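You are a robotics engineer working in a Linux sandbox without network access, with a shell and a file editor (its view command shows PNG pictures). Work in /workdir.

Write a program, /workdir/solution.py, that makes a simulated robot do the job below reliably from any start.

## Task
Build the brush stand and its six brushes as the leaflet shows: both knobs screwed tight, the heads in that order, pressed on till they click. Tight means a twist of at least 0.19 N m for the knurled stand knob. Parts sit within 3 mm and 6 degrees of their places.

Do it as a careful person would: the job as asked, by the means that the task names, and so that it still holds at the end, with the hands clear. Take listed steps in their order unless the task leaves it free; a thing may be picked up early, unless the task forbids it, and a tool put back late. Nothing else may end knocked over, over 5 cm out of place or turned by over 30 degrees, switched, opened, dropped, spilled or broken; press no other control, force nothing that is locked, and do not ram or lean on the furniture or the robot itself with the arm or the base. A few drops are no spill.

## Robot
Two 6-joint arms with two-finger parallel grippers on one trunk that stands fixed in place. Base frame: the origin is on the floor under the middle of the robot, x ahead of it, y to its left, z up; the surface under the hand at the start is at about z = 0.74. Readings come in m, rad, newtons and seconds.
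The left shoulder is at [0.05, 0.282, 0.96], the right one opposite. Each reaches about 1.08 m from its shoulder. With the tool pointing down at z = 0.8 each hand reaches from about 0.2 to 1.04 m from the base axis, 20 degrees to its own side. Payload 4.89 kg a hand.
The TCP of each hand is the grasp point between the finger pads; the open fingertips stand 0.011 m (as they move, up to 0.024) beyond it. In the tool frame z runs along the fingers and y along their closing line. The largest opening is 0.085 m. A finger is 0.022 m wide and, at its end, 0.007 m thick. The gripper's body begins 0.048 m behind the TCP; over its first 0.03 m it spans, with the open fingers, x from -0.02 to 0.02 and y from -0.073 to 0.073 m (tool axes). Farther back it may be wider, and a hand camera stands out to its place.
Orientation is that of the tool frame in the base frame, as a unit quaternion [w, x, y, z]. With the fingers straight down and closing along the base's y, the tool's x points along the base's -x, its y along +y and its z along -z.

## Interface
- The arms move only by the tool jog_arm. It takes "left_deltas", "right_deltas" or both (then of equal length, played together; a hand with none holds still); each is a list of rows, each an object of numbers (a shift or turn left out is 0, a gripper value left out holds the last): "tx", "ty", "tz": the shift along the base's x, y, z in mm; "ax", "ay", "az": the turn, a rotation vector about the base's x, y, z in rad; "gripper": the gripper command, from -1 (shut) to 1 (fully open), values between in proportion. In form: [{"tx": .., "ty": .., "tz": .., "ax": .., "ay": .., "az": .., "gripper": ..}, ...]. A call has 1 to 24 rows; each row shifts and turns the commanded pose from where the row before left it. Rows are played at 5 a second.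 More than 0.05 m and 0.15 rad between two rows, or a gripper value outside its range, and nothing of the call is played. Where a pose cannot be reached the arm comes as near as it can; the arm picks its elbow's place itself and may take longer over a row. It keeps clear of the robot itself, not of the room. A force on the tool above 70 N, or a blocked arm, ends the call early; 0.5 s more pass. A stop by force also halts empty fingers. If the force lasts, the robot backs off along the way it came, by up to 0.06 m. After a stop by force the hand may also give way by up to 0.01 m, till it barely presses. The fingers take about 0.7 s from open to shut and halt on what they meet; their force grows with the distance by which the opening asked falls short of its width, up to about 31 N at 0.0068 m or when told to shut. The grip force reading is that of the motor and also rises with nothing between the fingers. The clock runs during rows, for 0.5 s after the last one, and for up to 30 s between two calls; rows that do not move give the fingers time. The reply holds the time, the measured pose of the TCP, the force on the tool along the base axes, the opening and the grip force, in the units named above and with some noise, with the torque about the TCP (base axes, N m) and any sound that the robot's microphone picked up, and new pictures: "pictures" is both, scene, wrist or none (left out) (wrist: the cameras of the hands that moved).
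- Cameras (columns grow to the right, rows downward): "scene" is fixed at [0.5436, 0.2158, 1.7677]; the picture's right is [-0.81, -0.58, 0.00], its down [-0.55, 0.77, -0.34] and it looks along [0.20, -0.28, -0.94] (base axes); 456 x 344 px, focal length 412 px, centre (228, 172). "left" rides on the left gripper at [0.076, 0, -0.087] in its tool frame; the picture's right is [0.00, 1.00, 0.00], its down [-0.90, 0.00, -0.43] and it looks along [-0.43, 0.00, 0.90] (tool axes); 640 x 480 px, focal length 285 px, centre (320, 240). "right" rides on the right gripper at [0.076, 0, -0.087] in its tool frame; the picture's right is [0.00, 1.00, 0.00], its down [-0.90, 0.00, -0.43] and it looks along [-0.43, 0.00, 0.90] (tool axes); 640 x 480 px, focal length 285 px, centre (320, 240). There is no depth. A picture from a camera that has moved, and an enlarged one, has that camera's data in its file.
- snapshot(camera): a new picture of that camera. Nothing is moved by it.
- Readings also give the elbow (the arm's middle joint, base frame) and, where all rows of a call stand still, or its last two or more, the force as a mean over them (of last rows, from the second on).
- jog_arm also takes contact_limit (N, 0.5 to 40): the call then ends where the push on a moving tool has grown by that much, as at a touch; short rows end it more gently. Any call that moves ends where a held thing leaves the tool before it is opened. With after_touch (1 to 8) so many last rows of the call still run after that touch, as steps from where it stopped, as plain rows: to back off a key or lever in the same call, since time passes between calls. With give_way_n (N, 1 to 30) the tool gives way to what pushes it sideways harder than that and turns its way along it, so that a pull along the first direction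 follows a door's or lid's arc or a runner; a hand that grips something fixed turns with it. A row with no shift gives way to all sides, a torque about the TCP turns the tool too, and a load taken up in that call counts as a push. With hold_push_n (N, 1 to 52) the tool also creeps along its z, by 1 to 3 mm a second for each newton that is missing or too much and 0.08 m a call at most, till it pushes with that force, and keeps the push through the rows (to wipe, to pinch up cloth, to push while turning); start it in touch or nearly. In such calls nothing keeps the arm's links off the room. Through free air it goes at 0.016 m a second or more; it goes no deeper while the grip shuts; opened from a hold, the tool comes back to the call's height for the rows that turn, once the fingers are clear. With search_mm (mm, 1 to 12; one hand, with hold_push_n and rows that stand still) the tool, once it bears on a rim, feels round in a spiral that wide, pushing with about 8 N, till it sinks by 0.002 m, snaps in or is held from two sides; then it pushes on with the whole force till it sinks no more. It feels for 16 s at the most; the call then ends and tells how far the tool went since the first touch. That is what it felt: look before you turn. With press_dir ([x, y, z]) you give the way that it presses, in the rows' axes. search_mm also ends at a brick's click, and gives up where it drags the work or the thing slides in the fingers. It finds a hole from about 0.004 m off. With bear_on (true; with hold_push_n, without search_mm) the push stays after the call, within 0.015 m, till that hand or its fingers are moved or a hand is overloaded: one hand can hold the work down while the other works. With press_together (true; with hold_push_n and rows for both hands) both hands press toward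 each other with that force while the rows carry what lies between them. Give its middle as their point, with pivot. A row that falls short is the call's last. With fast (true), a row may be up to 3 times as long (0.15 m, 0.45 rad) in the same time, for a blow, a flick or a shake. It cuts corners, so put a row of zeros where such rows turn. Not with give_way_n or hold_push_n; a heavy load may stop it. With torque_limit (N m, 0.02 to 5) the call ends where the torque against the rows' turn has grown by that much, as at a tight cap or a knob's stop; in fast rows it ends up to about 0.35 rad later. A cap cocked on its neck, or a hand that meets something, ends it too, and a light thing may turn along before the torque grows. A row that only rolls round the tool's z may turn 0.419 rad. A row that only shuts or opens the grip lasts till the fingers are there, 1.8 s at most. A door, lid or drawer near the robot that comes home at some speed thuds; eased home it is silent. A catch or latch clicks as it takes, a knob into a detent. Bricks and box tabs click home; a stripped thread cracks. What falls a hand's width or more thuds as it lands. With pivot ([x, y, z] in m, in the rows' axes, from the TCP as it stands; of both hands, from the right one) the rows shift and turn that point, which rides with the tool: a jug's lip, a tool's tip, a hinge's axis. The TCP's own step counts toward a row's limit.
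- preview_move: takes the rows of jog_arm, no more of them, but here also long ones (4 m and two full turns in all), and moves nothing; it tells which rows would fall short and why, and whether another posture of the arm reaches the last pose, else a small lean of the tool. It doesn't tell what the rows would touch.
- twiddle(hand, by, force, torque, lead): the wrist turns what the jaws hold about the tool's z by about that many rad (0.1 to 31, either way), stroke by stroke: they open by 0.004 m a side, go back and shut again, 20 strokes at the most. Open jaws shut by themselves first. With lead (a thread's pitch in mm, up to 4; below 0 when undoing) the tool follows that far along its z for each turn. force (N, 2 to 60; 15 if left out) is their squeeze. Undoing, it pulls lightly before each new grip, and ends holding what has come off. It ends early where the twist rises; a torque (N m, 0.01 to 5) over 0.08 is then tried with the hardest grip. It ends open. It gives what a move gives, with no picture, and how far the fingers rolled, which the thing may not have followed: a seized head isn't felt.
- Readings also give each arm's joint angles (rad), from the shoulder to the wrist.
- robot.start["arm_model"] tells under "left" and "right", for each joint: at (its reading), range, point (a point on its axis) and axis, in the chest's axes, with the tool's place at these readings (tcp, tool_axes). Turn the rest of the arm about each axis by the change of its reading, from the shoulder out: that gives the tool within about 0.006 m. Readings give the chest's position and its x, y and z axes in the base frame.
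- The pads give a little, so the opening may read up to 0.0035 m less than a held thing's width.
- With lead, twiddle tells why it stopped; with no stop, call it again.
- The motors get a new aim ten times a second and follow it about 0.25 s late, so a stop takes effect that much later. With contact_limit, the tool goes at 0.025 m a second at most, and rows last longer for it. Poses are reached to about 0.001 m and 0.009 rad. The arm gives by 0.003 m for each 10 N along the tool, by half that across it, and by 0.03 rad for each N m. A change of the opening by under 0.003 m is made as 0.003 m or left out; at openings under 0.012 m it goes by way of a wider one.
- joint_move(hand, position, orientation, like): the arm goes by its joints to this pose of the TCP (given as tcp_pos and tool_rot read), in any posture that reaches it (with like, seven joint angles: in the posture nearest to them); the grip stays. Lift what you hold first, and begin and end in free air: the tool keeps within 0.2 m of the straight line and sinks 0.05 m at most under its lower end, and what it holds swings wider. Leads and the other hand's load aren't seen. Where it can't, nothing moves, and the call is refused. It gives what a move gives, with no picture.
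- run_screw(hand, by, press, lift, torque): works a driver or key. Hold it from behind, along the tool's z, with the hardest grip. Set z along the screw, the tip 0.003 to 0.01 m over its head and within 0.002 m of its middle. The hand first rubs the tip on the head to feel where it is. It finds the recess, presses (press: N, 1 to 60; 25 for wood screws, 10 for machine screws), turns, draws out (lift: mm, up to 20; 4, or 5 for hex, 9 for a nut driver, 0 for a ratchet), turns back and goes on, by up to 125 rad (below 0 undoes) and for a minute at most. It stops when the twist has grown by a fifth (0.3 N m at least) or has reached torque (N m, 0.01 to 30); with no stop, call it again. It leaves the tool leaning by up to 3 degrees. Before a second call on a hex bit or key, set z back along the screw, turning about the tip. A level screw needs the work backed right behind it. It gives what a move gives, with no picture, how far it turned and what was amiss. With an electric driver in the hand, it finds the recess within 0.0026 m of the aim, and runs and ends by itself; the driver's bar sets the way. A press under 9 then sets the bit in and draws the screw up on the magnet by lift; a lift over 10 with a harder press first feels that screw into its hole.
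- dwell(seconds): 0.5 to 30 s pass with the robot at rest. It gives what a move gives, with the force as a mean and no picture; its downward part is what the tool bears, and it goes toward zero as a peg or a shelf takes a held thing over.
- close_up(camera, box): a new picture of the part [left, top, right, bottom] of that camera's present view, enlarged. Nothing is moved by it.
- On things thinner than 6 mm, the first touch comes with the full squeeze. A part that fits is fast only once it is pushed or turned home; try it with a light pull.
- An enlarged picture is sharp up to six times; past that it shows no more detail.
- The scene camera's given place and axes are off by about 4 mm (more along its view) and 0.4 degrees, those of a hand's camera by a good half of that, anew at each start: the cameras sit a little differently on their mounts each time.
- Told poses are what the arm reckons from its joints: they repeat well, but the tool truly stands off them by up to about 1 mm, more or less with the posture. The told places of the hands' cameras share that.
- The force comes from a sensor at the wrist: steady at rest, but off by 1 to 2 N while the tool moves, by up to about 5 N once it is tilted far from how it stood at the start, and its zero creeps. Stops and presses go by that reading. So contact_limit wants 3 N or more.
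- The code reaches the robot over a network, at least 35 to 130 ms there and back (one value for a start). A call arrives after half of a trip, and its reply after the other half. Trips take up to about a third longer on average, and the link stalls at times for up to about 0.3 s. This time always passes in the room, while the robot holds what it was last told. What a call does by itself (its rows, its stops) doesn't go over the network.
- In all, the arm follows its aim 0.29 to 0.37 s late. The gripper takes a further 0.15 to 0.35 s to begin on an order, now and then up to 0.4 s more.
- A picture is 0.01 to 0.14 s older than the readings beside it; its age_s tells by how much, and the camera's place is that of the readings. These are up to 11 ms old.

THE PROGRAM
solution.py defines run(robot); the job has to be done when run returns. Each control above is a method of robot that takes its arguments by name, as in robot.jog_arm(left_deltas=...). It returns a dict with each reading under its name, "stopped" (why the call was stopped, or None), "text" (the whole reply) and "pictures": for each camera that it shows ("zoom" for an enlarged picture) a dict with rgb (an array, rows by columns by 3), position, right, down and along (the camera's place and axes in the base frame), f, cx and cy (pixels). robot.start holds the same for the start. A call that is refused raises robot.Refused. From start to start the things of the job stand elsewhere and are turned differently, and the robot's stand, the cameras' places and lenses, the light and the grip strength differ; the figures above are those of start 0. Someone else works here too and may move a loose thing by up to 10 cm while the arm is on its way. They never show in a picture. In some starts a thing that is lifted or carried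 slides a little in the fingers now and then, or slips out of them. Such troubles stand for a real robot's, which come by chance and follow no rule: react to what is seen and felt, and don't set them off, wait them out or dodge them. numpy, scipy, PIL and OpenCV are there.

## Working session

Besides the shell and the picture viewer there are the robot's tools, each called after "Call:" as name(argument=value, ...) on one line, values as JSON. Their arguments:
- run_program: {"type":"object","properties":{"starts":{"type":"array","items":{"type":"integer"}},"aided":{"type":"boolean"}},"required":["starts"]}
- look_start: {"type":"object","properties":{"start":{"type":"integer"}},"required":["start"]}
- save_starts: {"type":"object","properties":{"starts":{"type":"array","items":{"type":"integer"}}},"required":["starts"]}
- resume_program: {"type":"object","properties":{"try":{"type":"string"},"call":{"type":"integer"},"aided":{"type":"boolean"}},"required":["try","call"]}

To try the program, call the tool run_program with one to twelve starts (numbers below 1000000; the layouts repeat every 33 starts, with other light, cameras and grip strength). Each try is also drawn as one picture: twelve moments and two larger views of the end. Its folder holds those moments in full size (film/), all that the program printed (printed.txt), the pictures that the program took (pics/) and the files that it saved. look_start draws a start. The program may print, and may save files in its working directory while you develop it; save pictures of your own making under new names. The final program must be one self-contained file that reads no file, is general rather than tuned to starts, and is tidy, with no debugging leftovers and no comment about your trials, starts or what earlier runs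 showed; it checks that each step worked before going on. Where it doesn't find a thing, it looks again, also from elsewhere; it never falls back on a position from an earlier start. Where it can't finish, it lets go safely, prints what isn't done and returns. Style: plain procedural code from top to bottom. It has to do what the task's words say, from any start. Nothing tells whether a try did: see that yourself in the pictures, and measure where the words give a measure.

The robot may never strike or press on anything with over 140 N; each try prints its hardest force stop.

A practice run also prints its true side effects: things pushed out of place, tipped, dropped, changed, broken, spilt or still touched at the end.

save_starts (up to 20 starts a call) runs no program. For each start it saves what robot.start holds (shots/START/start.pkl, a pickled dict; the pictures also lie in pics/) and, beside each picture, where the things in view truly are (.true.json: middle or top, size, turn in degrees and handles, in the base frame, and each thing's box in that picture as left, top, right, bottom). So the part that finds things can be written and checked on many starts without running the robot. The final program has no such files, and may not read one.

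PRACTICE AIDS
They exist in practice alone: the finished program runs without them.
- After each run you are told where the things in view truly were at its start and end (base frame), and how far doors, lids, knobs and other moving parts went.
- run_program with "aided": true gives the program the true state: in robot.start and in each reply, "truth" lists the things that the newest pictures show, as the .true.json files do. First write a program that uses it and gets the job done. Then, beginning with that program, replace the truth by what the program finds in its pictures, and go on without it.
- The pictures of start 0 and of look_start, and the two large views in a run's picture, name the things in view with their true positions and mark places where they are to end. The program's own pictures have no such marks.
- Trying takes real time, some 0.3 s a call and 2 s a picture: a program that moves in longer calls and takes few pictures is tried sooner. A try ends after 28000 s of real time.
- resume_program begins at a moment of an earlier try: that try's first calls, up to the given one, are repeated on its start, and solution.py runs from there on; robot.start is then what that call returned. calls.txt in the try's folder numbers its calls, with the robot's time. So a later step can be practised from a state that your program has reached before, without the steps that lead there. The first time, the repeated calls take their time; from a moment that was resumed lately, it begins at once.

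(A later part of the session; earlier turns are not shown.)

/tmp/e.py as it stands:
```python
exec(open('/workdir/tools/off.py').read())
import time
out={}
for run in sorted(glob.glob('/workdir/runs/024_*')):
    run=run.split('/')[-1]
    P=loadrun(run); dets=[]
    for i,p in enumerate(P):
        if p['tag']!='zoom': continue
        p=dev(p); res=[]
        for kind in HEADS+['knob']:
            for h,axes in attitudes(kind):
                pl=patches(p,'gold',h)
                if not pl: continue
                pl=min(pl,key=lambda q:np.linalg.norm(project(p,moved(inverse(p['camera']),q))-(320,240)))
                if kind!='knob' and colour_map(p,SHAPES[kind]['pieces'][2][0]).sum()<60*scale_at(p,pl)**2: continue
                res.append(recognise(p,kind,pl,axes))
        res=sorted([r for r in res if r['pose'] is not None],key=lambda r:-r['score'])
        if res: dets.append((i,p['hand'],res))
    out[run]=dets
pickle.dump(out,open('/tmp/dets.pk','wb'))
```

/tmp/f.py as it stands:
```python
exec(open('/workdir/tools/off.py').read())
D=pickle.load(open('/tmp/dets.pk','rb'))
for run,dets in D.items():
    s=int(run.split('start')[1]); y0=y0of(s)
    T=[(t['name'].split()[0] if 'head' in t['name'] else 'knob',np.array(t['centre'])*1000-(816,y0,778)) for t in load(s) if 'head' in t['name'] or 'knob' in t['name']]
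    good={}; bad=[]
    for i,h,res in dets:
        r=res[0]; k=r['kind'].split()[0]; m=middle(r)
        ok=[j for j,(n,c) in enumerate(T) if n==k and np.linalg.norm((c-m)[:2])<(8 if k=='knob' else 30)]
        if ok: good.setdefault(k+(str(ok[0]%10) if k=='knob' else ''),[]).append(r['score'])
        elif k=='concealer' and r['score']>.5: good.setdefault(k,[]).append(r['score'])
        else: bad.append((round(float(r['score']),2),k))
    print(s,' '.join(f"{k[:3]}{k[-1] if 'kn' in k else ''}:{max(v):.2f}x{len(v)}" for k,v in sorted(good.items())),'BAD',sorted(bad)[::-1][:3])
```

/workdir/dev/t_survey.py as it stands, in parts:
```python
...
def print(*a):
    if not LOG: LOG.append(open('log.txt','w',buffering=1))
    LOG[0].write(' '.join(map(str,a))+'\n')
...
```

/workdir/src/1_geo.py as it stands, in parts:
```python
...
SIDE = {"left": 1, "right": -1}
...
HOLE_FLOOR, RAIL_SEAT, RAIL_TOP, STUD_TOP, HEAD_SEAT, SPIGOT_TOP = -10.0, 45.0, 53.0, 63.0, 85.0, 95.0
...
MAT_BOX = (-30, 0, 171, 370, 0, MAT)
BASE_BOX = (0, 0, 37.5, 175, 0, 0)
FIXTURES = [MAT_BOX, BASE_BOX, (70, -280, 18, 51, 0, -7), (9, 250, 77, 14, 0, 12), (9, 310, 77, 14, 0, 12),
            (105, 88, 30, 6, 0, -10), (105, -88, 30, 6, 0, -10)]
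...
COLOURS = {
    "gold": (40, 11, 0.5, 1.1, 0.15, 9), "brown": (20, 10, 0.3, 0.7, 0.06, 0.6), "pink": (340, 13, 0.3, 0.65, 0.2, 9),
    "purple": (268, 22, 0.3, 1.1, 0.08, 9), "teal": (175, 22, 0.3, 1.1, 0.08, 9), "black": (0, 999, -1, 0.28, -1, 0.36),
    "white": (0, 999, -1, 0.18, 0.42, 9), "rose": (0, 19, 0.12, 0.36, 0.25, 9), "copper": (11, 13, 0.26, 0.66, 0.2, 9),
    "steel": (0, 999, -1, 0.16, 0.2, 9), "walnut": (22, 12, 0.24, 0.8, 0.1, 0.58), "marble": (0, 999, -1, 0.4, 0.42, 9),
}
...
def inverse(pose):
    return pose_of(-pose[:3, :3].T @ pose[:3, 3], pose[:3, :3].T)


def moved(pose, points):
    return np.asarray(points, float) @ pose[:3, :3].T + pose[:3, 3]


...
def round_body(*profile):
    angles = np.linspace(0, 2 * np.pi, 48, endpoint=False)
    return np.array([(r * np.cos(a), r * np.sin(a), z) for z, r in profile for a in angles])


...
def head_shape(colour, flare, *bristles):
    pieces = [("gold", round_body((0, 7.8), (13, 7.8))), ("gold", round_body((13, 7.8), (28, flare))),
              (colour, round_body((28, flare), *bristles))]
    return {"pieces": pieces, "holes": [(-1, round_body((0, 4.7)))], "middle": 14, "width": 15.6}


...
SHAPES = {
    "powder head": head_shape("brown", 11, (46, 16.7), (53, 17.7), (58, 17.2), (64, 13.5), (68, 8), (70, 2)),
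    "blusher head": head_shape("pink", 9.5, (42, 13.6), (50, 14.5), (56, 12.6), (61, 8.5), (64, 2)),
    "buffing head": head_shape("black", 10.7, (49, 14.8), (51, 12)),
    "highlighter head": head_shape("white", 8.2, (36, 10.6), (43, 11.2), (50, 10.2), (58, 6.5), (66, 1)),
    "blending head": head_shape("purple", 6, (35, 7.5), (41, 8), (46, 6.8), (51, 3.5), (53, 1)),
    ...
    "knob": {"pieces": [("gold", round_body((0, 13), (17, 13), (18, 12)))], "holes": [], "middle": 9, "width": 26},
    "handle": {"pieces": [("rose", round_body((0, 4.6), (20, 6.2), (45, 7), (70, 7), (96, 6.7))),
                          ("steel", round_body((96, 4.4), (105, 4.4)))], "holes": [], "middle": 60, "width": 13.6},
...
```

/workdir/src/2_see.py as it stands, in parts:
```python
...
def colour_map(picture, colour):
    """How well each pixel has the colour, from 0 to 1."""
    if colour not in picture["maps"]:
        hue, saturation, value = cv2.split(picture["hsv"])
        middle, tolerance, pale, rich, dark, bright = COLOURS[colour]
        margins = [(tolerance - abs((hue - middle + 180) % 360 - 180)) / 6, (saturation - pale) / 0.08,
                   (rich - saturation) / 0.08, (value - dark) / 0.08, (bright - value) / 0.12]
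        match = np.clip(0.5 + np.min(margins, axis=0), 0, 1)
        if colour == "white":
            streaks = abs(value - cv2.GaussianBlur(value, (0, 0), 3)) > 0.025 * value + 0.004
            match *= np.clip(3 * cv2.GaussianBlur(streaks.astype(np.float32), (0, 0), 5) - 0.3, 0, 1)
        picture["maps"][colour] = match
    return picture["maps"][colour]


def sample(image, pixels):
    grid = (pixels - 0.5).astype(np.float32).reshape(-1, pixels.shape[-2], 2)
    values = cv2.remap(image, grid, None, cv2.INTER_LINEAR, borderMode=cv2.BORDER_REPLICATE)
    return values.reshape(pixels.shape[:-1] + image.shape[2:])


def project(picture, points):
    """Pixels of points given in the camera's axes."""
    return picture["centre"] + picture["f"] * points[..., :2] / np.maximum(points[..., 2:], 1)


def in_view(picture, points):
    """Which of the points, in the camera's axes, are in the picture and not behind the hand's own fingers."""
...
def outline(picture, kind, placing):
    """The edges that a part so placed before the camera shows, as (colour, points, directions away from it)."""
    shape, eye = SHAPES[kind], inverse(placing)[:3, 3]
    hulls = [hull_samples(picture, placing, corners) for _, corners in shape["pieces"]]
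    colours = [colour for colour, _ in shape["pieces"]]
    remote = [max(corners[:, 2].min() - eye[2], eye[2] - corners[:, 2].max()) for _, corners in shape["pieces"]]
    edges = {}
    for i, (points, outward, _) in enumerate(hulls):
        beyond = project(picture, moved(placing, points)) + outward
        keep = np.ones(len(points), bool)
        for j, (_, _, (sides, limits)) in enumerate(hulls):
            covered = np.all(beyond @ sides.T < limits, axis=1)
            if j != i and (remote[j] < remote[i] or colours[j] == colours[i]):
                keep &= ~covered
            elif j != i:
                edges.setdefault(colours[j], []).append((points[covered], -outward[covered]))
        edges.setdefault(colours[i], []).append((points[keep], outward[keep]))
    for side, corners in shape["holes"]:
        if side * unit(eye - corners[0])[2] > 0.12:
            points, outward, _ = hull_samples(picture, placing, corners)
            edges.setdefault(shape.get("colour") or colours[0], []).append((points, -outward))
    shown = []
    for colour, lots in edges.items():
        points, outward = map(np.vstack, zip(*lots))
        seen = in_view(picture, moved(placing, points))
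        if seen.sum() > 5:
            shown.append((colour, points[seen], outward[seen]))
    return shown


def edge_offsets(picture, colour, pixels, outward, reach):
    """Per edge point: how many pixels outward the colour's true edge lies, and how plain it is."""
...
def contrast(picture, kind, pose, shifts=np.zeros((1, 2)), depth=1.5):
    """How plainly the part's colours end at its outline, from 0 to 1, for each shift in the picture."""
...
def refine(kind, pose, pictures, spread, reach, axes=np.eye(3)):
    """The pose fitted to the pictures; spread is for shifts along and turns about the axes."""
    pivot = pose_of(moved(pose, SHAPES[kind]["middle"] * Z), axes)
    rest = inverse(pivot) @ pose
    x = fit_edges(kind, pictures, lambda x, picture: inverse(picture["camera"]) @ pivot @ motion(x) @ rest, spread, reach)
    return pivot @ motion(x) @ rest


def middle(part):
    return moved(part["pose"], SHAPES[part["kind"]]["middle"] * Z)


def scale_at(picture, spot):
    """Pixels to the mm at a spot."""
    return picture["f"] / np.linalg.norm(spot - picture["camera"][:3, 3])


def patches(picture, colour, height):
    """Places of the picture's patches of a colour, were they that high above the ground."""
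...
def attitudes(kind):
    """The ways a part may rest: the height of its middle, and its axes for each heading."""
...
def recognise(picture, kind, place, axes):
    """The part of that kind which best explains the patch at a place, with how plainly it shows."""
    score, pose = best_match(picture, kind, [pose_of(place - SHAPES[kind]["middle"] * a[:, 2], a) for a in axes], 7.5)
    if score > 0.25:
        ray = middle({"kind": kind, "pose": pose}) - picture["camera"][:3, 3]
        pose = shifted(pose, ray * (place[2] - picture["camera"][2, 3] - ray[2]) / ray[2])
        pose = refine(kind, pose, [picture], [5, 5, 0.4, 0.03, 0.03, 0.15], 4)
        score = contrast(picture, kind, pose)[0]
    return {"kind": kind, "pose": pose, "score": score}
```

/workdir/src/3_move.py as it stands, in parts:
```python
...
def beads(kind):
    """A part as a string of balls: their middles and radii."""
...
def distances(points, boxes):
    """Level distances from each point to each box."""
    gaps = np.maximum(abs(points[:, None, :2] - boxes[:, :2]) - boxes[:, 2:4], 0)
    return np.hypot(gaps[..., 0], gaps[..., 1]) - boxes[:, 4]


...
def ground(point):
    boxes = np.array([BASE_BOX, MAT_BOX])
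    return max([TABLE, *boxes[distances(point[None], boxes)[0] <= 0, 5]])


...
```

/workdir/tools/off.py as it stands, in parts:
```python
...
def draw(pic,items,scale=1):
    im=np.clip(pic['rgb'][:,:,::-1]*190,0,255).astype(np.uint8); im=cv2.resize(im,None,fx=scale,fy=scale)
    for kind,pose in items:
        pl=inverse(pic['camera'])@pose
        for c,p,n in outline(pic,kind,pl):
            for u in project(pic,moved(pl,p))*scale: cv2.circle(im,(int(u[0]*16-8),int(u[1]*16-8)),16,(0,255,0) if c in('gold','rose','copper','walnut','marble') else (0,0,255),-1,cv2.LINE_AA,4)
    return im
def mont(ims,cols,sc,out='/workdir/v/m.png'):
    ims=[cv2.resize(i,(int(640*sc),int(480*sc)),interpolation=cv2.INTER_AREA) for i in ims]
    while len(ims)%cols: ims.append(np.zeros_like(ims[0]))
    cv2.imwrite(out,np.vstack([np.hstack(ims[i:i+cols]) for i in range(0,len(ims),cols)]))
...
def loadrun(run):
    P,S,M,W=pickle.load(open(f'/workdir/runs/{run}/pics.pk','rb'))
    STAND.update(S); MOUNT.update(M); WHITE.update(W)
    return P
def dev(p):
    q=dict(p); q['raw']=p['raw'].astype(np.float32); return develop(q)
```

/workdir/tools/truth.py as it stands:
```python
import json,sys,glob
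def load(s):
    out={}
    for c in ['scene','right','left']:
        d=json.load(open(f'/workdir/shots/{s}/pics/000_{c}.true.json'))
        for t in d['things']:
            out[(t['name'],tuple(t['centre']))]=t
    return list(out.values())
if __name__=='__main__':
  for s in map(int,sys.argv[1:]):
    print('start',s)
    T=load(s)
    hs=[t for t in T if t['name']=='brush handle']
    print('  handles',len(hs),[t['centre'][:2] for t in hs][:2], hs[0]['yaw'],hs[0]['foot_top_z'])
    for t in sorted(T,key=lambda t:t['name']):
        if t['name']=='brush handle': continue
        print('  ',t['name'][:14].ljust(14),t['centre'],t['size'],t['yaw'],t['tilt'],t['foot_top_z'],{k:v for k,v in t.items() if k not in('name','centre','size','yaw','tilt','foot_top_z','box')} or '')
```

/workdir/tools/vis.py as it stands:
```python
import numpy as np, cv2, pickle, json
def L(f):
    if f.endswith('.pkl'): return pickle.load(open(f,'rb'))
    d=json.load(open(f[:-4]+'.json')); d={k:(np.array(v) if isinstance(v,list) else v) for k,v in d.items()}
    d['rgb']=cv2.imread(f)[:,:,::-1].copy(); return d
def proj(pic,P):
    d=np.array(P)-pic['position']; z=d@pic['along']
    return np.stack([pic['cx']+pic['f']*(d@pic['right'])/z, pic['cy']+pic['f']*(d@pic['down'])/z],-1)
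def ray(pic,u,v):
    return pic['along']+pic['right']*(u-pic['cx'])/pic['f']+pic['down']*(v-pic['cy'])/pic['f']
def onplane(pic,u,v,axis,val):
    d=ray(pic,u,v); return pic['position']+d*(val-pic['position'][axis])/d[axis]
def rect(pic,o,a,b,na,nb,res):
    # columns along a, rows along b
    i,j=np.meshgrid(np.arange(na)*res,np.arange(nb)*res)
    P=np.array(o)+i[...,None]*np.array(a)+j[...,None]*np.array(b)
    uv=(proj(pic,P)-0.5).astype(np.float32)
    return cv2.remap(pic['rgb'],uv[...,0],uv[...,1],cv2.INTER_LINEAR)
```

View /workdir/v/m.png

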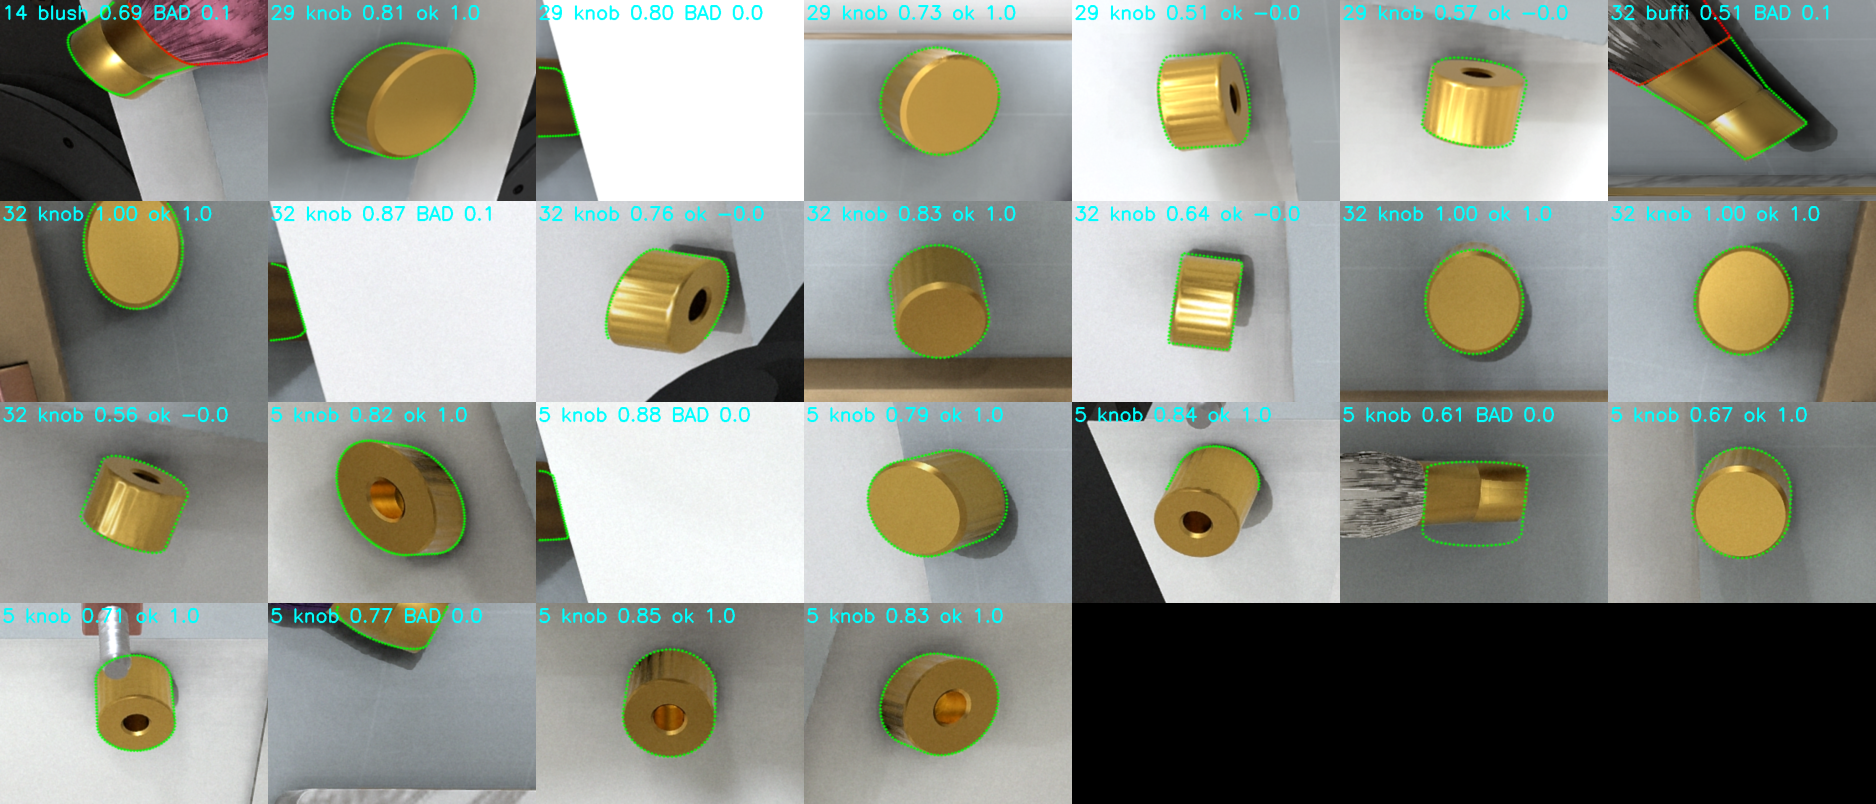

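```bash
cd /workdir && cat > /tmp/h.py <<'E'
exec(open('/workdir/tools/off.py').read())
D=pickle.load(open('/tmp/dets.pk','rb')); S={}; ims=[]
for run,dets in D.items():
    P=loadrun(run); n=0
    for i,h,res in dets:
        r=res[0]
        if r['score']<.55: continue
        p=dev(P[i]); pl=inverse(p['camera'])@r['pose']
        if not in_view(p,moved(pl,beads(r['kind'])[0])).all(): continue
        sc=scale_at(p,middle(r))
        for c,pt,o in outline(p,r['kind'],pl):
            u=project(p,moved(pl,pt))
            S.setdefault(c if r['kind']!='knob' else 'kgold',[]).append(np.vstack([sample(p['hsv'],u-k*sc*o) for k in (1.5,2.5)]))
        if 'high' in r['kind'] and n<1:
            n+=1; ims+=[draw(p,[]),cv2.cvtColor((colour_map(p,'white')*255).astype(np.uint8),cv2.COLOR_GRAY2BGR)]
    for p in P:
        if p['tag']!='wide': continue
        p=dev(p)
        for name,pts in (('rack',[(x,y+d,12) for x in (-60,-25,-20,35,40,80) for y in (250,310) for d in(-5,5)]+[(70,-280,-7),(60,-280,-7)]),('peg',[(-123,y,-9) for y in np.linspace(-172.5,172.5,6)]),('mat',[(-70,y,-20) for y in range(-300,200,20)])):
            q=moved(inverse(p['camera']),pts); q=q[in_view(p,q)]
            if len(q): S.setdefault(name,[]).append(sample(p['hsv'],project(p,q)))
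for c,v in S.items():
    v=np.vstack(v); 
    if c in('pink',): v[:,0]=(v[:,0]+180)%360
    print(c.ljust(7),len(v),*[np.percentile(v[:,k],[2,10,25,50,75,90,98]) for k in range(3)])
mont(ims,6,0.45)
g=np.vstack(S['kgold']+S['gold']); r=np.vstack(S['rack']+S['peg'])
for v in (g,r):
    H=np.histogram2d(v[:,1],v[:,0],[np.arange(0.2,.85,.05),np.arange(27,63,3)])[0]; print((H/len(v)*1000).astype(int))
E
python /tmp/h.py
```

```text
gold    32750 [ 31.99  36.89  38.85  40.07  41.49  42.64 198.6 ] [0.07 0.46 0.58 0.62 0.65 0.68 0.82] [0.27 0.51 0.6  0.69 0.8  0.94 1.28]
brown   6836 [13.37 16.59 18.26 19.63 20.81 22.22 40.12] [0.11 0.35 0.4  0.45 0.49 0.55 0.68] [0.1  0.17 0.23 0.3  0.38 0.45 0.54]
purple  4510 [262.57 265.58 266.79 267.94 270.07 272.47 276.46] [0.39 0.49 0.51 0.52 0.54 0.55 0.59] [0.23 0.31 0.4  0.52 0.66 0.75 0.84]
black   5670 [ 24.36  50.09 180.85 221.26 242.66 270.92 321.04] [0.02 0.03 0.04 0.06 0.09 0.14 0.51] [0.04 0.08 0.13 0.2  0.27 0.36 0.73]
teal    2788 [ 41.19 174.7  178.15 180.77 182.09 184.34 201.08] [0.02 0.11 0.54 0.62 0.65 0.68 0.72] [0.17 0.24 0.31 0.41 0.57 0.7  0.98]
pink    7286 [157.88 159.22 160.45 161.71 163.51 166.09 173.54] [0.19 0.36 0.39 0.41 0.44 0.46 0.53] [0.23 0.35 0.5  0.63 0.76 0.87 1.  ]
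kgold   9306 [37.3  38.77 39.6  41.01 42.16 42.88 44.5 ] [0.2  0.39 0.54 0.61 0.64 0.66 0.7 ] [0.48 0.56 0.67 0.78 0.94 1.08 1.25]
white   4508 [29.34 34.16 37.48 41.17 45.6  50.64 64.51] [0.01 0.03 0.04 0.05 0.08 0.1  0.14] [0.38 0.52 0.64 0.79 0.92 1.01 1.13]
rack    1138 [  4.46  19.91  32.3   33.5   35.16 228.45 356.51] [0.13 0.21 0.28 0.34 0.36 0.38 0.41] [0.47 0.59 0.71 0.78 0.84 0.89 0.95]
peg     223 [31.38 32.68 33.83 35.5  37.13 50.47 80.92] [0.05 0.09 0.17 0.22 0.25 0.29 0.37] [0.41 0.63 0.73 0.8  0.86 0.93 0.97]
mat     1279 [ 39.9  178.15 197.93 202.09 204.68 207.13 213.04] [0.03 0.05 0.06 0.07 0.08 0.09 0.48] [0.37 0.62 0.77 0.84 0.9  0.97 1.05]
[[  0   0   0   0   2   2   0   0   0   0   0]
 [  0   0   0   0   3   2   0   0   0   0   0]
 [  0   0   0   1   5   1   0   0   0   0   0]
 [  0   0   0   2   8   2   0   0   0   0   0]
 [  0   0   0   5  12   2   0   1   0   0   0]
 [  0   0   0   5  16   4   1   0   0   0   0]
 [  0   0   1   9  27  13   1   0   0   0   0]
 [  0   0   1  16  81  61   0   0   0   0   0]
 [  0   0   3  48 301  56   0   0   0   0   0]
 [  0   0   3  74  87   2   0   0   0   0   0]
 [  0   0   7  15   3   0   0   0   0   0   0]
 [  0   1   5   3   0   0   0   0   0   0   0]]
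[[  0   8  30  14   0   0   0   0   0   0   0]
 [  5   8  27   8   0   0   0   0   0   0   0]
 [  6  91 193  27   0   0   0   0   0   0   0]
 [  1  79 168   5   0   0   0   0   0   0   0]
 [  1  15  15   0   0   0   0   0   0   0   0]
 [  0   0   0   0   0   0   0   0   0   0   0]
 [  0   0   0   0   0   0   0   0   0   0   0]
 [  0   0   0   0   0   0   0   0   0   0   0]
 [  0   0   0   0   0   0   0   0   0   0   0]
 [  0   0   0   0   0   0   0   0   0   0   0]
 [  0   0   0   0   0   0   0   0   0   0   0]
 [  0   0   0   0   0   0   0   0   0   0   0]]
```

View /workdir/v/m.png

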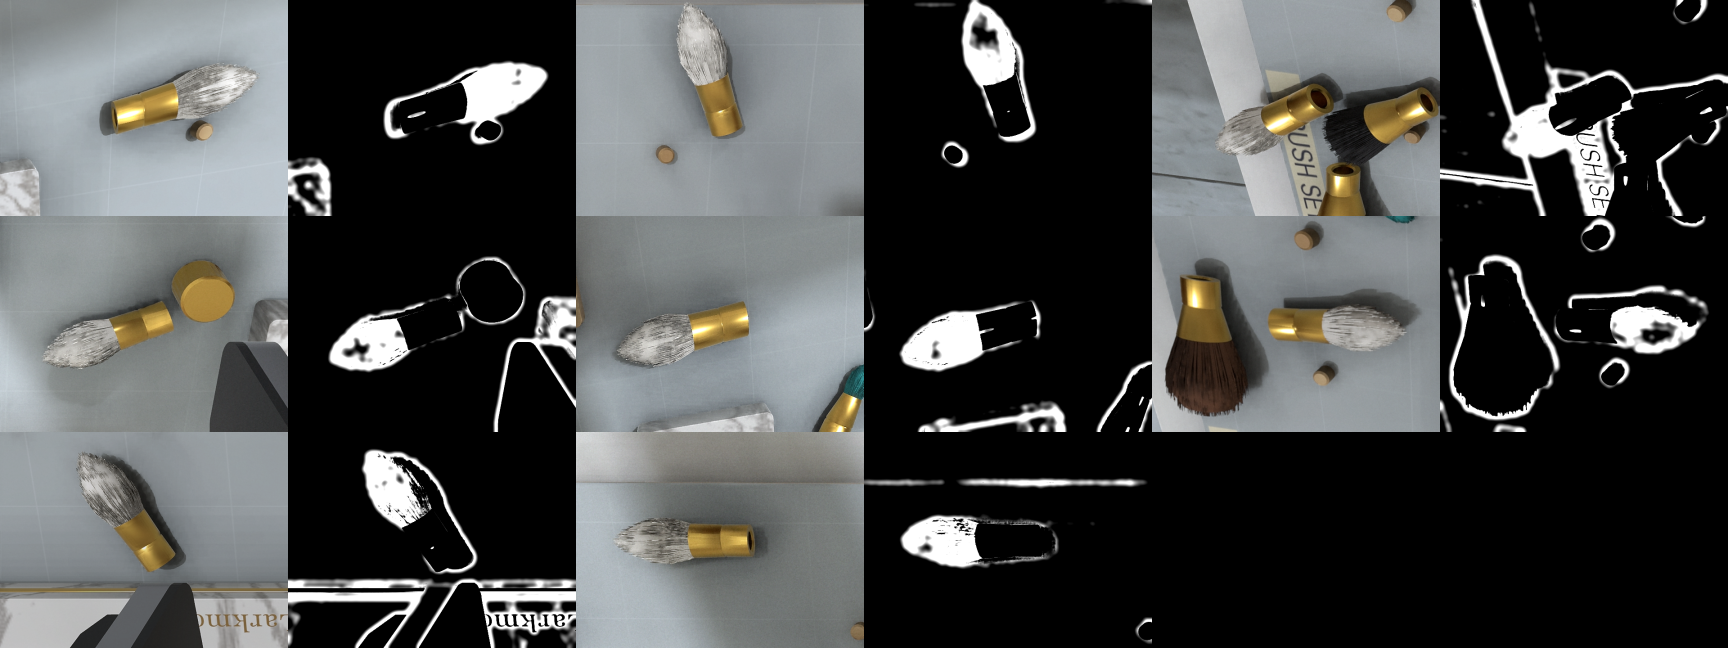

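```bash
cd /workdir && python - <<'E'
p='src/2_see.py'; s=open(p).read()
old=s[s.index("        middle, tolerance, pale"):s.index('        picture["maps"][colour] = match')]
new='''        usual, tolerance, pale, rich, dark, bright = COLOURS[colour]
        if colour == "gold":
            # Its reflections are as pale as the wooden racks, but yellower.
            pale = pale - 0.045 * np.clip(hue - 36, 0, 4)
        margins = [(tolerance - abs((hue - usual + 180) % 360 - 180)) / 6, (saturation - pale) / 0.08,
                   (rich - saturation) / 0.08, (value - dark) / 0.08, (bright - value) / 0.12]
        match = np.clip(0.5 + np.min(margins, axis=0), 0, 1)
        if colour == "white":
            # White bristles differ from the table by their dark streaks.
            streaks = cv2.morphologyEx(value, cv2.MORPH_BLACKHAT, np.ones((7, 7))) > 0.04 * value + 0.008
            streaked = np.clip(5 * cv2.GaussianBlur(streaks.astype(np.float32), (0, 0), 3) - 0.5, 0, 1)
            match = cv2.morphologyEx(match * streaked, cv2.MORPH_CLOSE, np.ones((15, 15)))
'''
s=s.replace(old,new)
s=s.replace('''        score = contrast(picture, kind, pose)[0]
    return''','''        whole = in_view(picture, moved(inverse(picture["camera"]) @ pose, np.vstack([c for _, c in SHAPES[kind]["pieces"]])))
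        score = contrast(picture, kind, pose)[0] * whole.mean()
    return''')
open(p,'w').write(s)
p='src/1_geo.py'; s=open(p).read()
s=s.replace('"gold": (40, 11, 0.5, 1.1, 0.15, 9)','"gold": (42, 13, 0.48, 1.1, 0.15, 9)').replace('"white": (0, 999, -1, 0.18, 0.42, 9)','"white": (0, 999, -1, 0.18, 0.36, 9)')
open(p,'w').write(s)
E
python /tmp/h.py >/dev/null; python /tmp/e.py; python /tmp/f.py
```

```text
14 ble:0.95x3 blu:0.78x4 buf:0.83x3 con:0.95x5 hig:0.88x3 kno0:1.00x5 kno1:0.99x4 pow:0.87x5 BAD [(0.29, 'knob'), (0.18, 'buffing'), (0.15, 'buffing')]
15 ble:0.98x5 blu:0.93x3 buf:0.93x3 con:0.85x3 hig:0.86x3 kno0:1.00x5 kno1:0.99x3 pow:0.98x3 BAD [(0.34, 'knob'), (0.22, 'buffing')]
21 ble:0.98x3 blu:0.95x6 buf:0.87x5 con:0.95x3 hig:0.89x6 kno0:1.00x3 kno1:1.00x4 pow:0.91x5 BAD [(0.62, 'knob'), (0.27, 'highlighter'), (0.23, 'highlighter')]
24 ble:0.96x6 blu:0.92x5 buf:0.84x4 con:0.94x3 hig:0.75x5 kno0:0.99x4 kno1:1.00x4 pow:0.89x3 BAD [(0.24, 'highlighter'), (0.21, 'highlighter')]
26 ble:0.97x6 blu:0.93x3 buf:0.78x3 con:0.97x3 hig:0.87x5 kno0:0.95x4 kno1:1.00x4 pow:0.96x3 BAD [(0.25, 'highlighter'), (0.21, 'highlighter')]
29 ble:0.99x3 blu:0.95x5 buf:0.96x5 con:0.92x3 hig:0.89x3 kno0:0.95x3 kno1:0.93x2 pow:0.88x3 BAD [(0.24, 'knob')]
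32 ble:0.97x3 blu:0.95x4 buf:0.89x4 con:0.82x5 hig:0.91x6 kno0:0.93x4 kno1:1.00x4 pow:0.94x3 BAD [(0.37, 'knob'), (0.16, 'powder')]
5 ble:0.98x3 blu:0.92x6 buf:0.97x5 con:0.93x3 hig:0.78x3 kno0:0.98x3 kno1:0.94x5 pow:0.70x3 BAD [(0.39, 'knob'), (0.31, 'knob'), (0.22, 'highlighter')]
```

View /workdir/v/m.png

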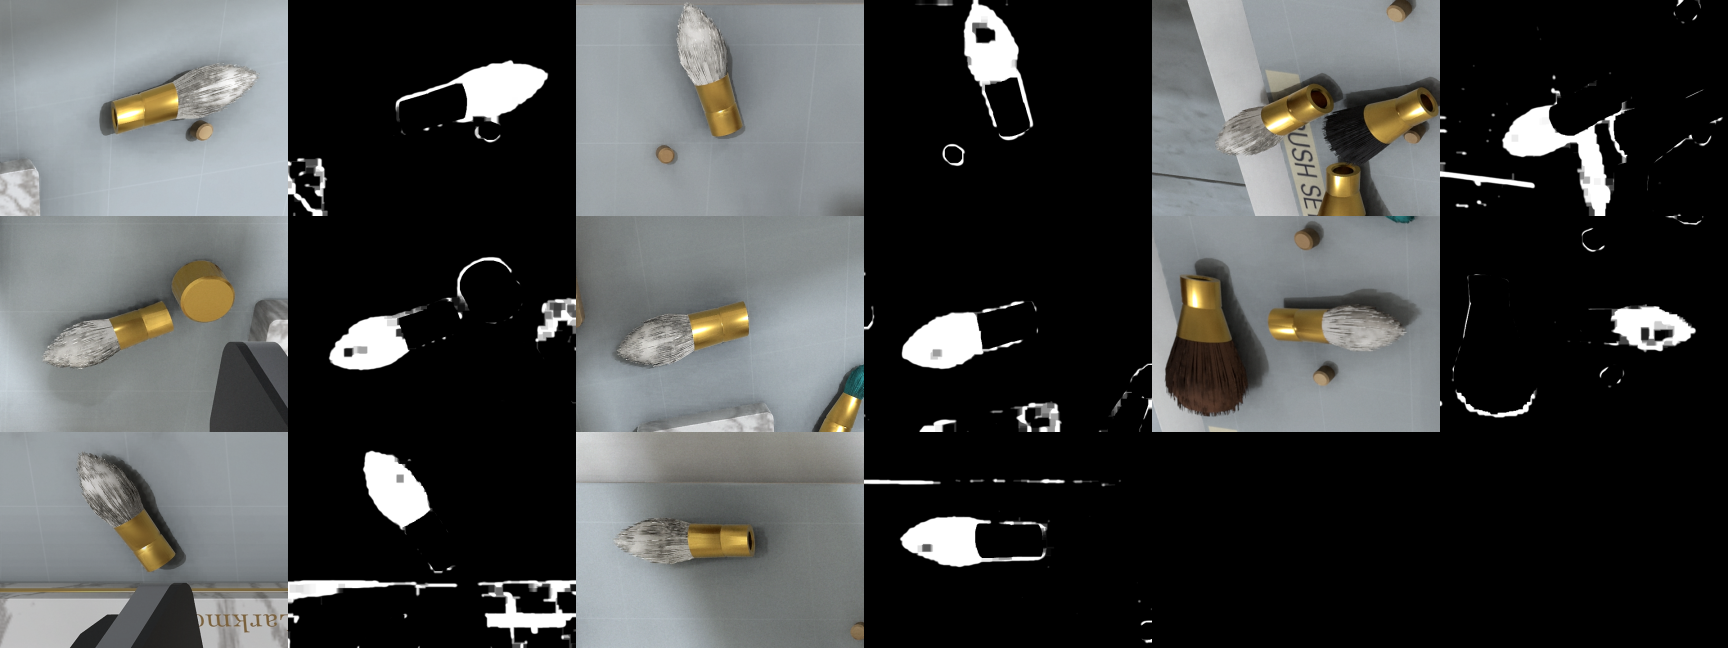

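```bash
cd /workdir && cat > /tmp/i.py <<'E'
exec(open('/workdir/tools/off.py').read())
D=pickle.load(open('/tmp/dets.pk','rb')); R={}; Z_=[]; allparts={}
for run,dets in D.items():
    P=loadrun(run); groups=[]; allparts[run]=[]
    for i,h,res in sorted(dets,key=lambda d:-d[2][0]['score']):
        r=res[0]
        if r['score']<.6: continue
        for g in groups:
            if g[0]['kind']==r['kind'] and np.linalg.norm(middle(g[0])-middle(r))<25: g[1].append((h,i)); break
        else: groups.append((r,[(h,i)]))
    for r,lst in groups:
        kind=r['kind']; best=None
        for hand in SIDE:
            pics=[dev(P[i]) for h,i in lst if h==hand]
            if len(pics)<2: continue
            pose=refine(kind,r['pose'],pics,[8,8,8,.2,.2,.2],7)
            pose=refine(kind,pose,pics,[8,8,8,.2,.2,.2],2)
            sc=min(contrast(p,kind,pose)[0] for p in pics)
            if sc<.55: continue
            best=pose
            m=middle({'kind':kind,'pose':pose})
            R.setdefault((kind,'rest'),[]).append((pose[2,3]-ground(pose[:3,3]) if kind!='knob' else m[2]-ground(m),np.degrees(np.arccos(pose[2,2]))))
            for p in pics:
                pl=inverse(p['camera'])@pose; s=scale_at(p,m)
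                for c,pt,o in outline(p,kind,pl):
                    off,plain=edge_offsets(p,c,project(p,moved(pl,pt)),o,2*s)
                    for q,f,w in zip(pt,off/s,plain):
                        if w>.5: R.setdefault((kind,c),[]).append((q[2],np.hypot(*q[:2]),f))
        allparts[run].append({'kind':kind,'pose':best if best is not None else r['pose']})
pickle.dump(allparts,open('/workdir/dev/parts024.pk','wb'))
for (kind,c),v in sorted(R.items()):
    v=np.array(v)
    if c=='rest': print(kind,'rest',len(v),np.percentile(v[:,0],[15,50,85]),np.percentile(v[:,1],[15,50,85])); continue
    s=''
    if c=='gold':
        bins=[('rim',(v[:,0]<.01)&(v[:,1]>6)),('hole',(v[:,0]<.01)&(v[:,1]<6))]+[(f'{a}-{b}',(v[:,0]>a+.01)&(v[:,0]<b-.01)) for a,b in ((0,6),(6,13),(13,18),(18,23),(23,28))]+[('end',v[:,0]>v[:,0].max()-.01)]
    else: bins=[('start',v[:,0]<28.01)]+[(f'{a}',(v[:,0]>a+.01)&(v[:,0]<a+6)) for a in range(28,72,6)]
    print('  ',c,' '.join(f'{n}:{np.median(v[m,2]):+.2f}' for n,m in bins if m.sum()>20))
E
python /tmp/i.py
cat > /tmp/j.py <<'E'
exec(open('/workdir/tools/off.py').read())
import time
for run in sys.argv[1:]:
    P=loadrun(run); t=time.time(); ims=[]
    for p in P:
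        if p['tag']!='wide': continue
        p=dev(p); res=[]
        for kind in ('handle','post','rail'):
            h,axes=attitudes(kind)[0]
            pl=patches(p,SHAPES[kind]['pieces'][0][0],h)
            res+=[recognise(p,kind,q,axes if kind!='rail' else axes[:1]) for q in pl]
        res=[r for r in res if r['score']>.35]
        print(p['hand'][0],' '.join(f"{r['kind'][0]}{r['score']:.2f}({r['pose'][0,3]:.0f},{r['pose'][1,3]:.0f})" for r in sorted(res,key=lambda r:(r['kind'],-r['score']))[:14]))
        m=np.dstack([colour_map(p,c) for c in ('walnut','copper','rose')]); ims+=[draw(p,[(r['kind'],r['pose']) for r in res]),(m*255).astype(np.uint8)]
    print(time.time()-t)
mont(ims,6,.48)
E
python /tmp/j.py 024_start21
```

```text
   gold rim:+0.05 hole:+0.28 0-6:+0.09 6-13:+0.13 13-18:+0.06 18-23:+0.04 23-28:-0.02 end:-0.02
   purple start:-0.19 28:-0.12 34:+0.18 40:+0.23 46:+0.20 52:-0.34
blending head rest 11 [ 7.78  8.52 16.77] [88.66 90.3  90.53]
   gold rim:-0.00 hole:+0.32 0-6:+0.09 6-13:+0.12 13-18:-0.07 18-23:+0.08 23-28:+0.31
   pink start:-0.27 28:+0.30 34:+0.34 40:+0.36 46:+0.17 52:-0.68 58:-1.10
blusher head rest 9 [7.   7.59 8.62] [81.15 81.99 82.74]
   black start:-0.06 28:+0.24 34:+0.48 40:+0.48 46:-0.75
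   gold rim:+0.01 hole:+0.35 0-6:+0.14 6-13:+0.12 13-18:-0.01 18-23:+0.10 23-28:+0.15 end:+0.03
buffing head rest 10 [ 7.58  8.18 19.08] [80.43 81.63 82.72]
   gold rim:+0.07 hole:+0.20 0-6:+0.08 6-13:+0.09 13-18:+0.17 18-23:+0.18 23-28:+0.17 end:+0.03
concealer head rest 9 [8.8  9.28 9.9 ] [93.96 94.33 95.37]
   teal start:-0.13 28:+0.18 34:-0.02 40:-0.80
   gold rim:+0.04 hole:+0.32 0-6:+0.08 6-13:+0.08 13-18:+0.09 18-23:+0.14 23-28:+0.22 end:+0.02
highlighter head rest 9 [7.92 8.11 8.54] [84.33 85.03 85.43]
   white start:-0.09 28:+0.09 34:+0.06 40:-0.02 46:+0.17 52:+0.31 58:+0.88 64:+0.57
   gold rim:-0.19 0-6:-0.31 6-13:-0.35 13-18:-0.05 end:-0.16
knob rest 17 [8.85 9.17 9.9 ] [0.83 2.16 8.25]
   brown start:-0.03 28:+0.31 34:+0.36 40:+0.43 46:+0.23 52:-0.26 58:-1.07 64:-1.06
   gold rim:-0.01 hole:+0.75 0-6:+0.07 6-13:+0.11 13-18:-0.05 18-23:+0.10 23-28:+0.25 end:+0.02
powder head rest 8 [7.95 8.5  9.  ] [78.23 78.69 79.44]
l h0.95(8,249) h0.43(69,251) h0.35(-48,250)
l h0.53(-48,312) h0.53(-48,312) h0.53(-49,311) h0.46(-45,317) h0.39(-37,326)
l h0.65(-44,309) h0.58(13,308) h0.58(-50,311) h0.53(19,308) h0.52(81,248) h0.51(67,308) h0.51(69,308) h0.50(-39,246) h0.49(-50,250) h0.48(83,308) h0.48(24,307) h0.48(64,253) h0.44(31,243) h0.43(10,250)
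l h0.49(70,310) h0.49(11,311) h0.49(70,310) h0.42(70,250) h0.39(-50,310) h0.36(10,250)
l h0.77(10,311) h0.46(71,310) h0.37(70,251) h0.36(-50,310) h0.36(10,250)
r p0.61(71,-252) p0.61(71,-252) p0.61(71,-252)
r 
r 
r p0.66(73,-250) p0.66(73,-250) p0.57(73,-309) p0.57(73,-309)
r p0.58(71,-310) p0.58(71,-310) p0.55(71,-248) p0.55(71,-248) p0.53(71,-248)
8.925315380096436
```

View /workdir/v/m.png

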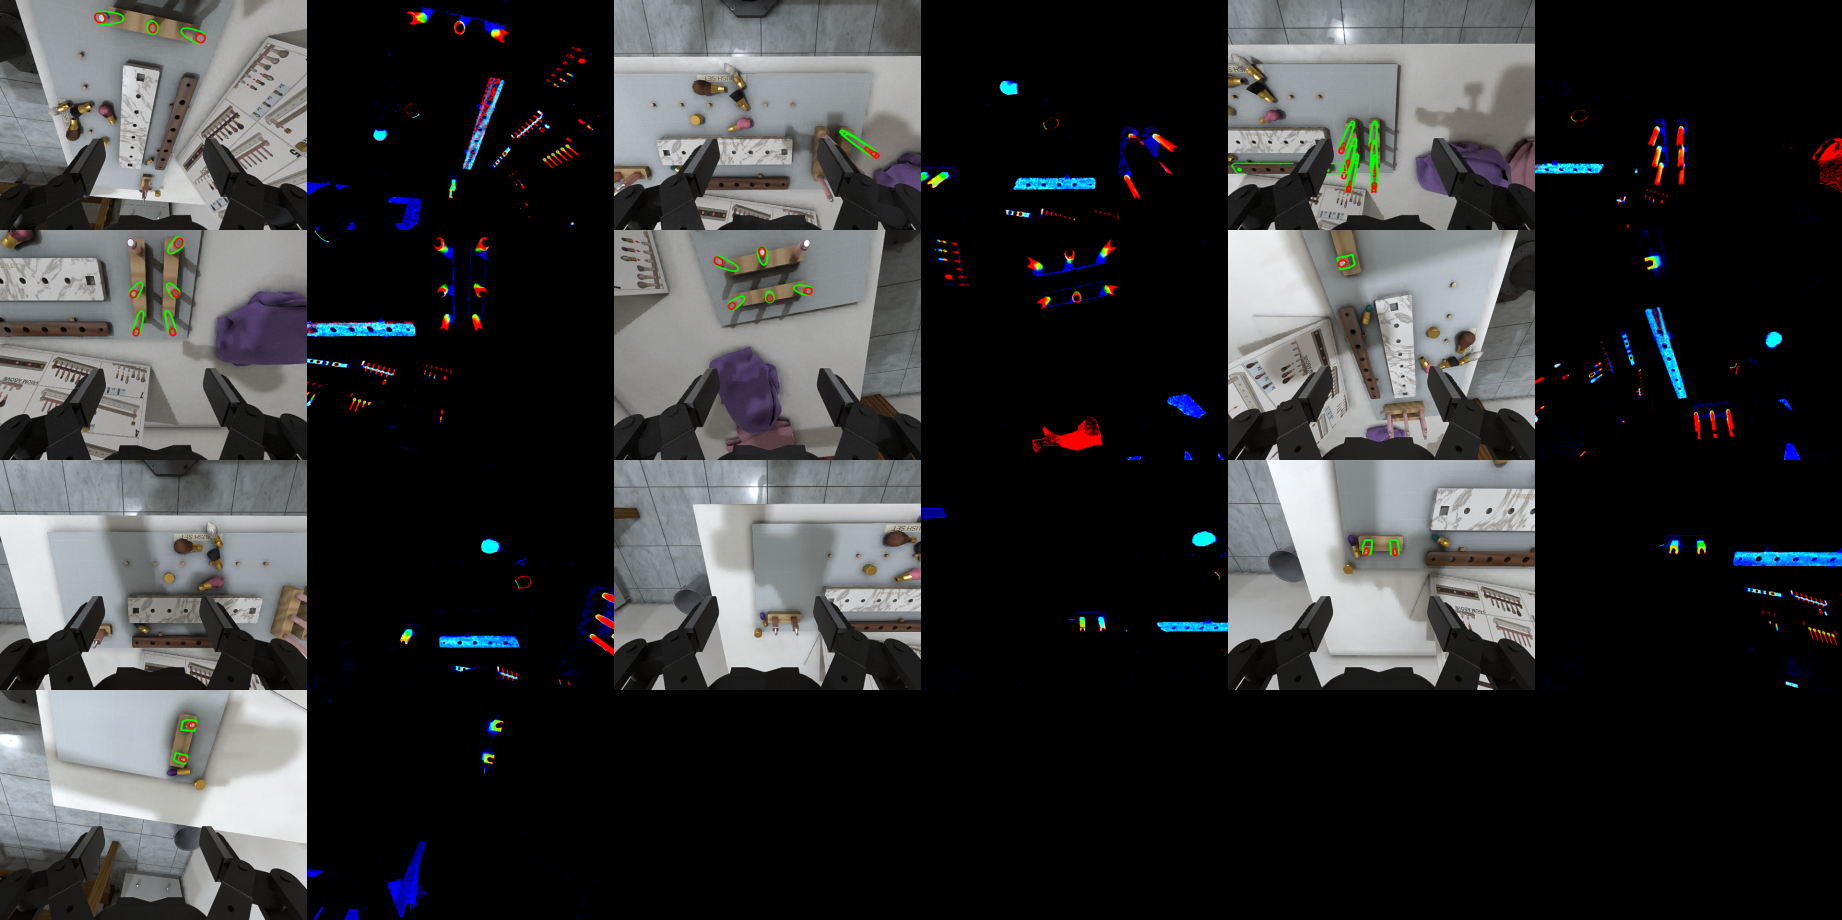

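```bash
cd /workdir && python - <<'E'
p='src/1_geo.py'; s=open(p).read()
s=s.replace('''round_body((0, 7.8), (13, 7.8))), ("gold", round_body((13, 7.8), (28, flare)))''','''round_body((0, 7.9), (13, 7.9))), ("gold", round_body((13, 7.9), (28, flare)))''').replace("round_body((0, 4.7))","round_body((0, 4.45))")
old=s[s.index('    "powder head": head'):s.index('    "handle": {')]
s=s.replace(old,'''    "powder head": head_shape("brown", 11.2, (46, 17), (53, 17.6), (58, 16.4), (63, 13), (67, 7.5), (69, 2)),
    "blusher head": head_shape("pink", 9.8, (42, 14), (50, 14.5), (56, 11.8), (60, 8), (63, 2)),
    "buffing head": head_shape("black", 10.8, (48, 15.2), (50, 12)),
    "highlighter head": head_shape("white", 8.4, (36, 10.6), (43, 11.2), (50, 10.4), (58, 7), (66, 1.5)),
    "blending head": head_shape("purple", 6, (35, 7.6), (41, 8.2), (46, 7), (51, 3.5), (53, 1)),
    "concealer head": head_shape("teal", 5.5, (34, 6.4), (39, 6.1), (42, 4.5), (45, 1)),
    "knob": {"pieces": [("gold", round_body((0, 11.9), (1, 12.75), (17, 12.75), (18, 11.9)))], "holes": [], "middle": 9, "width": 25.6},
''')
s=s.replace("FIXTURES = [MAT_BOX","RAIL_BOX = (0, 0, 18, 170, 0, RAIL_TOP)\nFIXTURES = [MAT_BOX")
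open(p,'w').write(s)
p='src/2_see.py'; s=open(p).read()
s=s.replace('''        seen = in_view(picture, moved(placing, points))
        if seen.sum()''','''        seen = in_view(picture, moved(placing, points))
        if kind in ("post", "handle"):
            places, covers = moved(picture["camera"] @ placing, points), np.array(FIXTURES + [RAIL_BOX] * (kind == "handle"))
            seen &= np.all((distances(places, covers) > 0) | (places[:, 2:] > covers[:, 5] + 2), axis=1)
        if seen.sum()''')
open(p,'w').write(s)
E
ls runs/018_start3/*.pkl | xargs -n1 basename | tr '\n' ' '; python - <<'E'
import pickle
d=pickle.load(open('/workdir/runs/018_start3/h0_a.pkl','rb')); print({k:(v.shape if hasattr(v,'shape') else v) for k,v in d.items()})
E
sed -n 1,200p tools/lib1.py | grep -n "def shot" -A14 | head -40
```

```text
h0_a.pkl h0_b.pkl h0_over.pkl h0_pre.pkl h1_a.pkl h1_b.pkl h1_over.pkl h1_pre.pkl h2_a.pkl h2_b.pkl h2_over.pkl h2_pre.pkl h3_a.pkl h3_b.pkl h3_over.pkl h3_pre.pkl h4_a.pkl h4_b.pkl h4_over.pkl h4_pre.pkl h5_a.pkl h5_b.pkl h5_over.pkl h5_pre.pkl post0_a.pkl post0_b.pkl post0_over.pkl post0_pre.pkl post1_a.pkl post1_b.pkl post1_over.pkl post1_pre.pkl rail_a.pkl rail_b.pkl rail_l.pkl rail_over.pkl rail_pre.pkl {'position': (3,), 'right': (3,), 'down': (3,), 'along': (3,), 'f': 569.2, 'cx': 319.8, 'cy': 269.0, 'age_s': 0.049, 'rgb': (480, 640, 3), 'tool': (array([0.7592, 0.25  , 0.9719]), array([[-0.70675694, -0.00261278,  0.70745162],
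       [-0.00108149,  0.999996  ,  0.00261278],
       [-0.70745562,  0.00108149, -0.70675694]]))}
```

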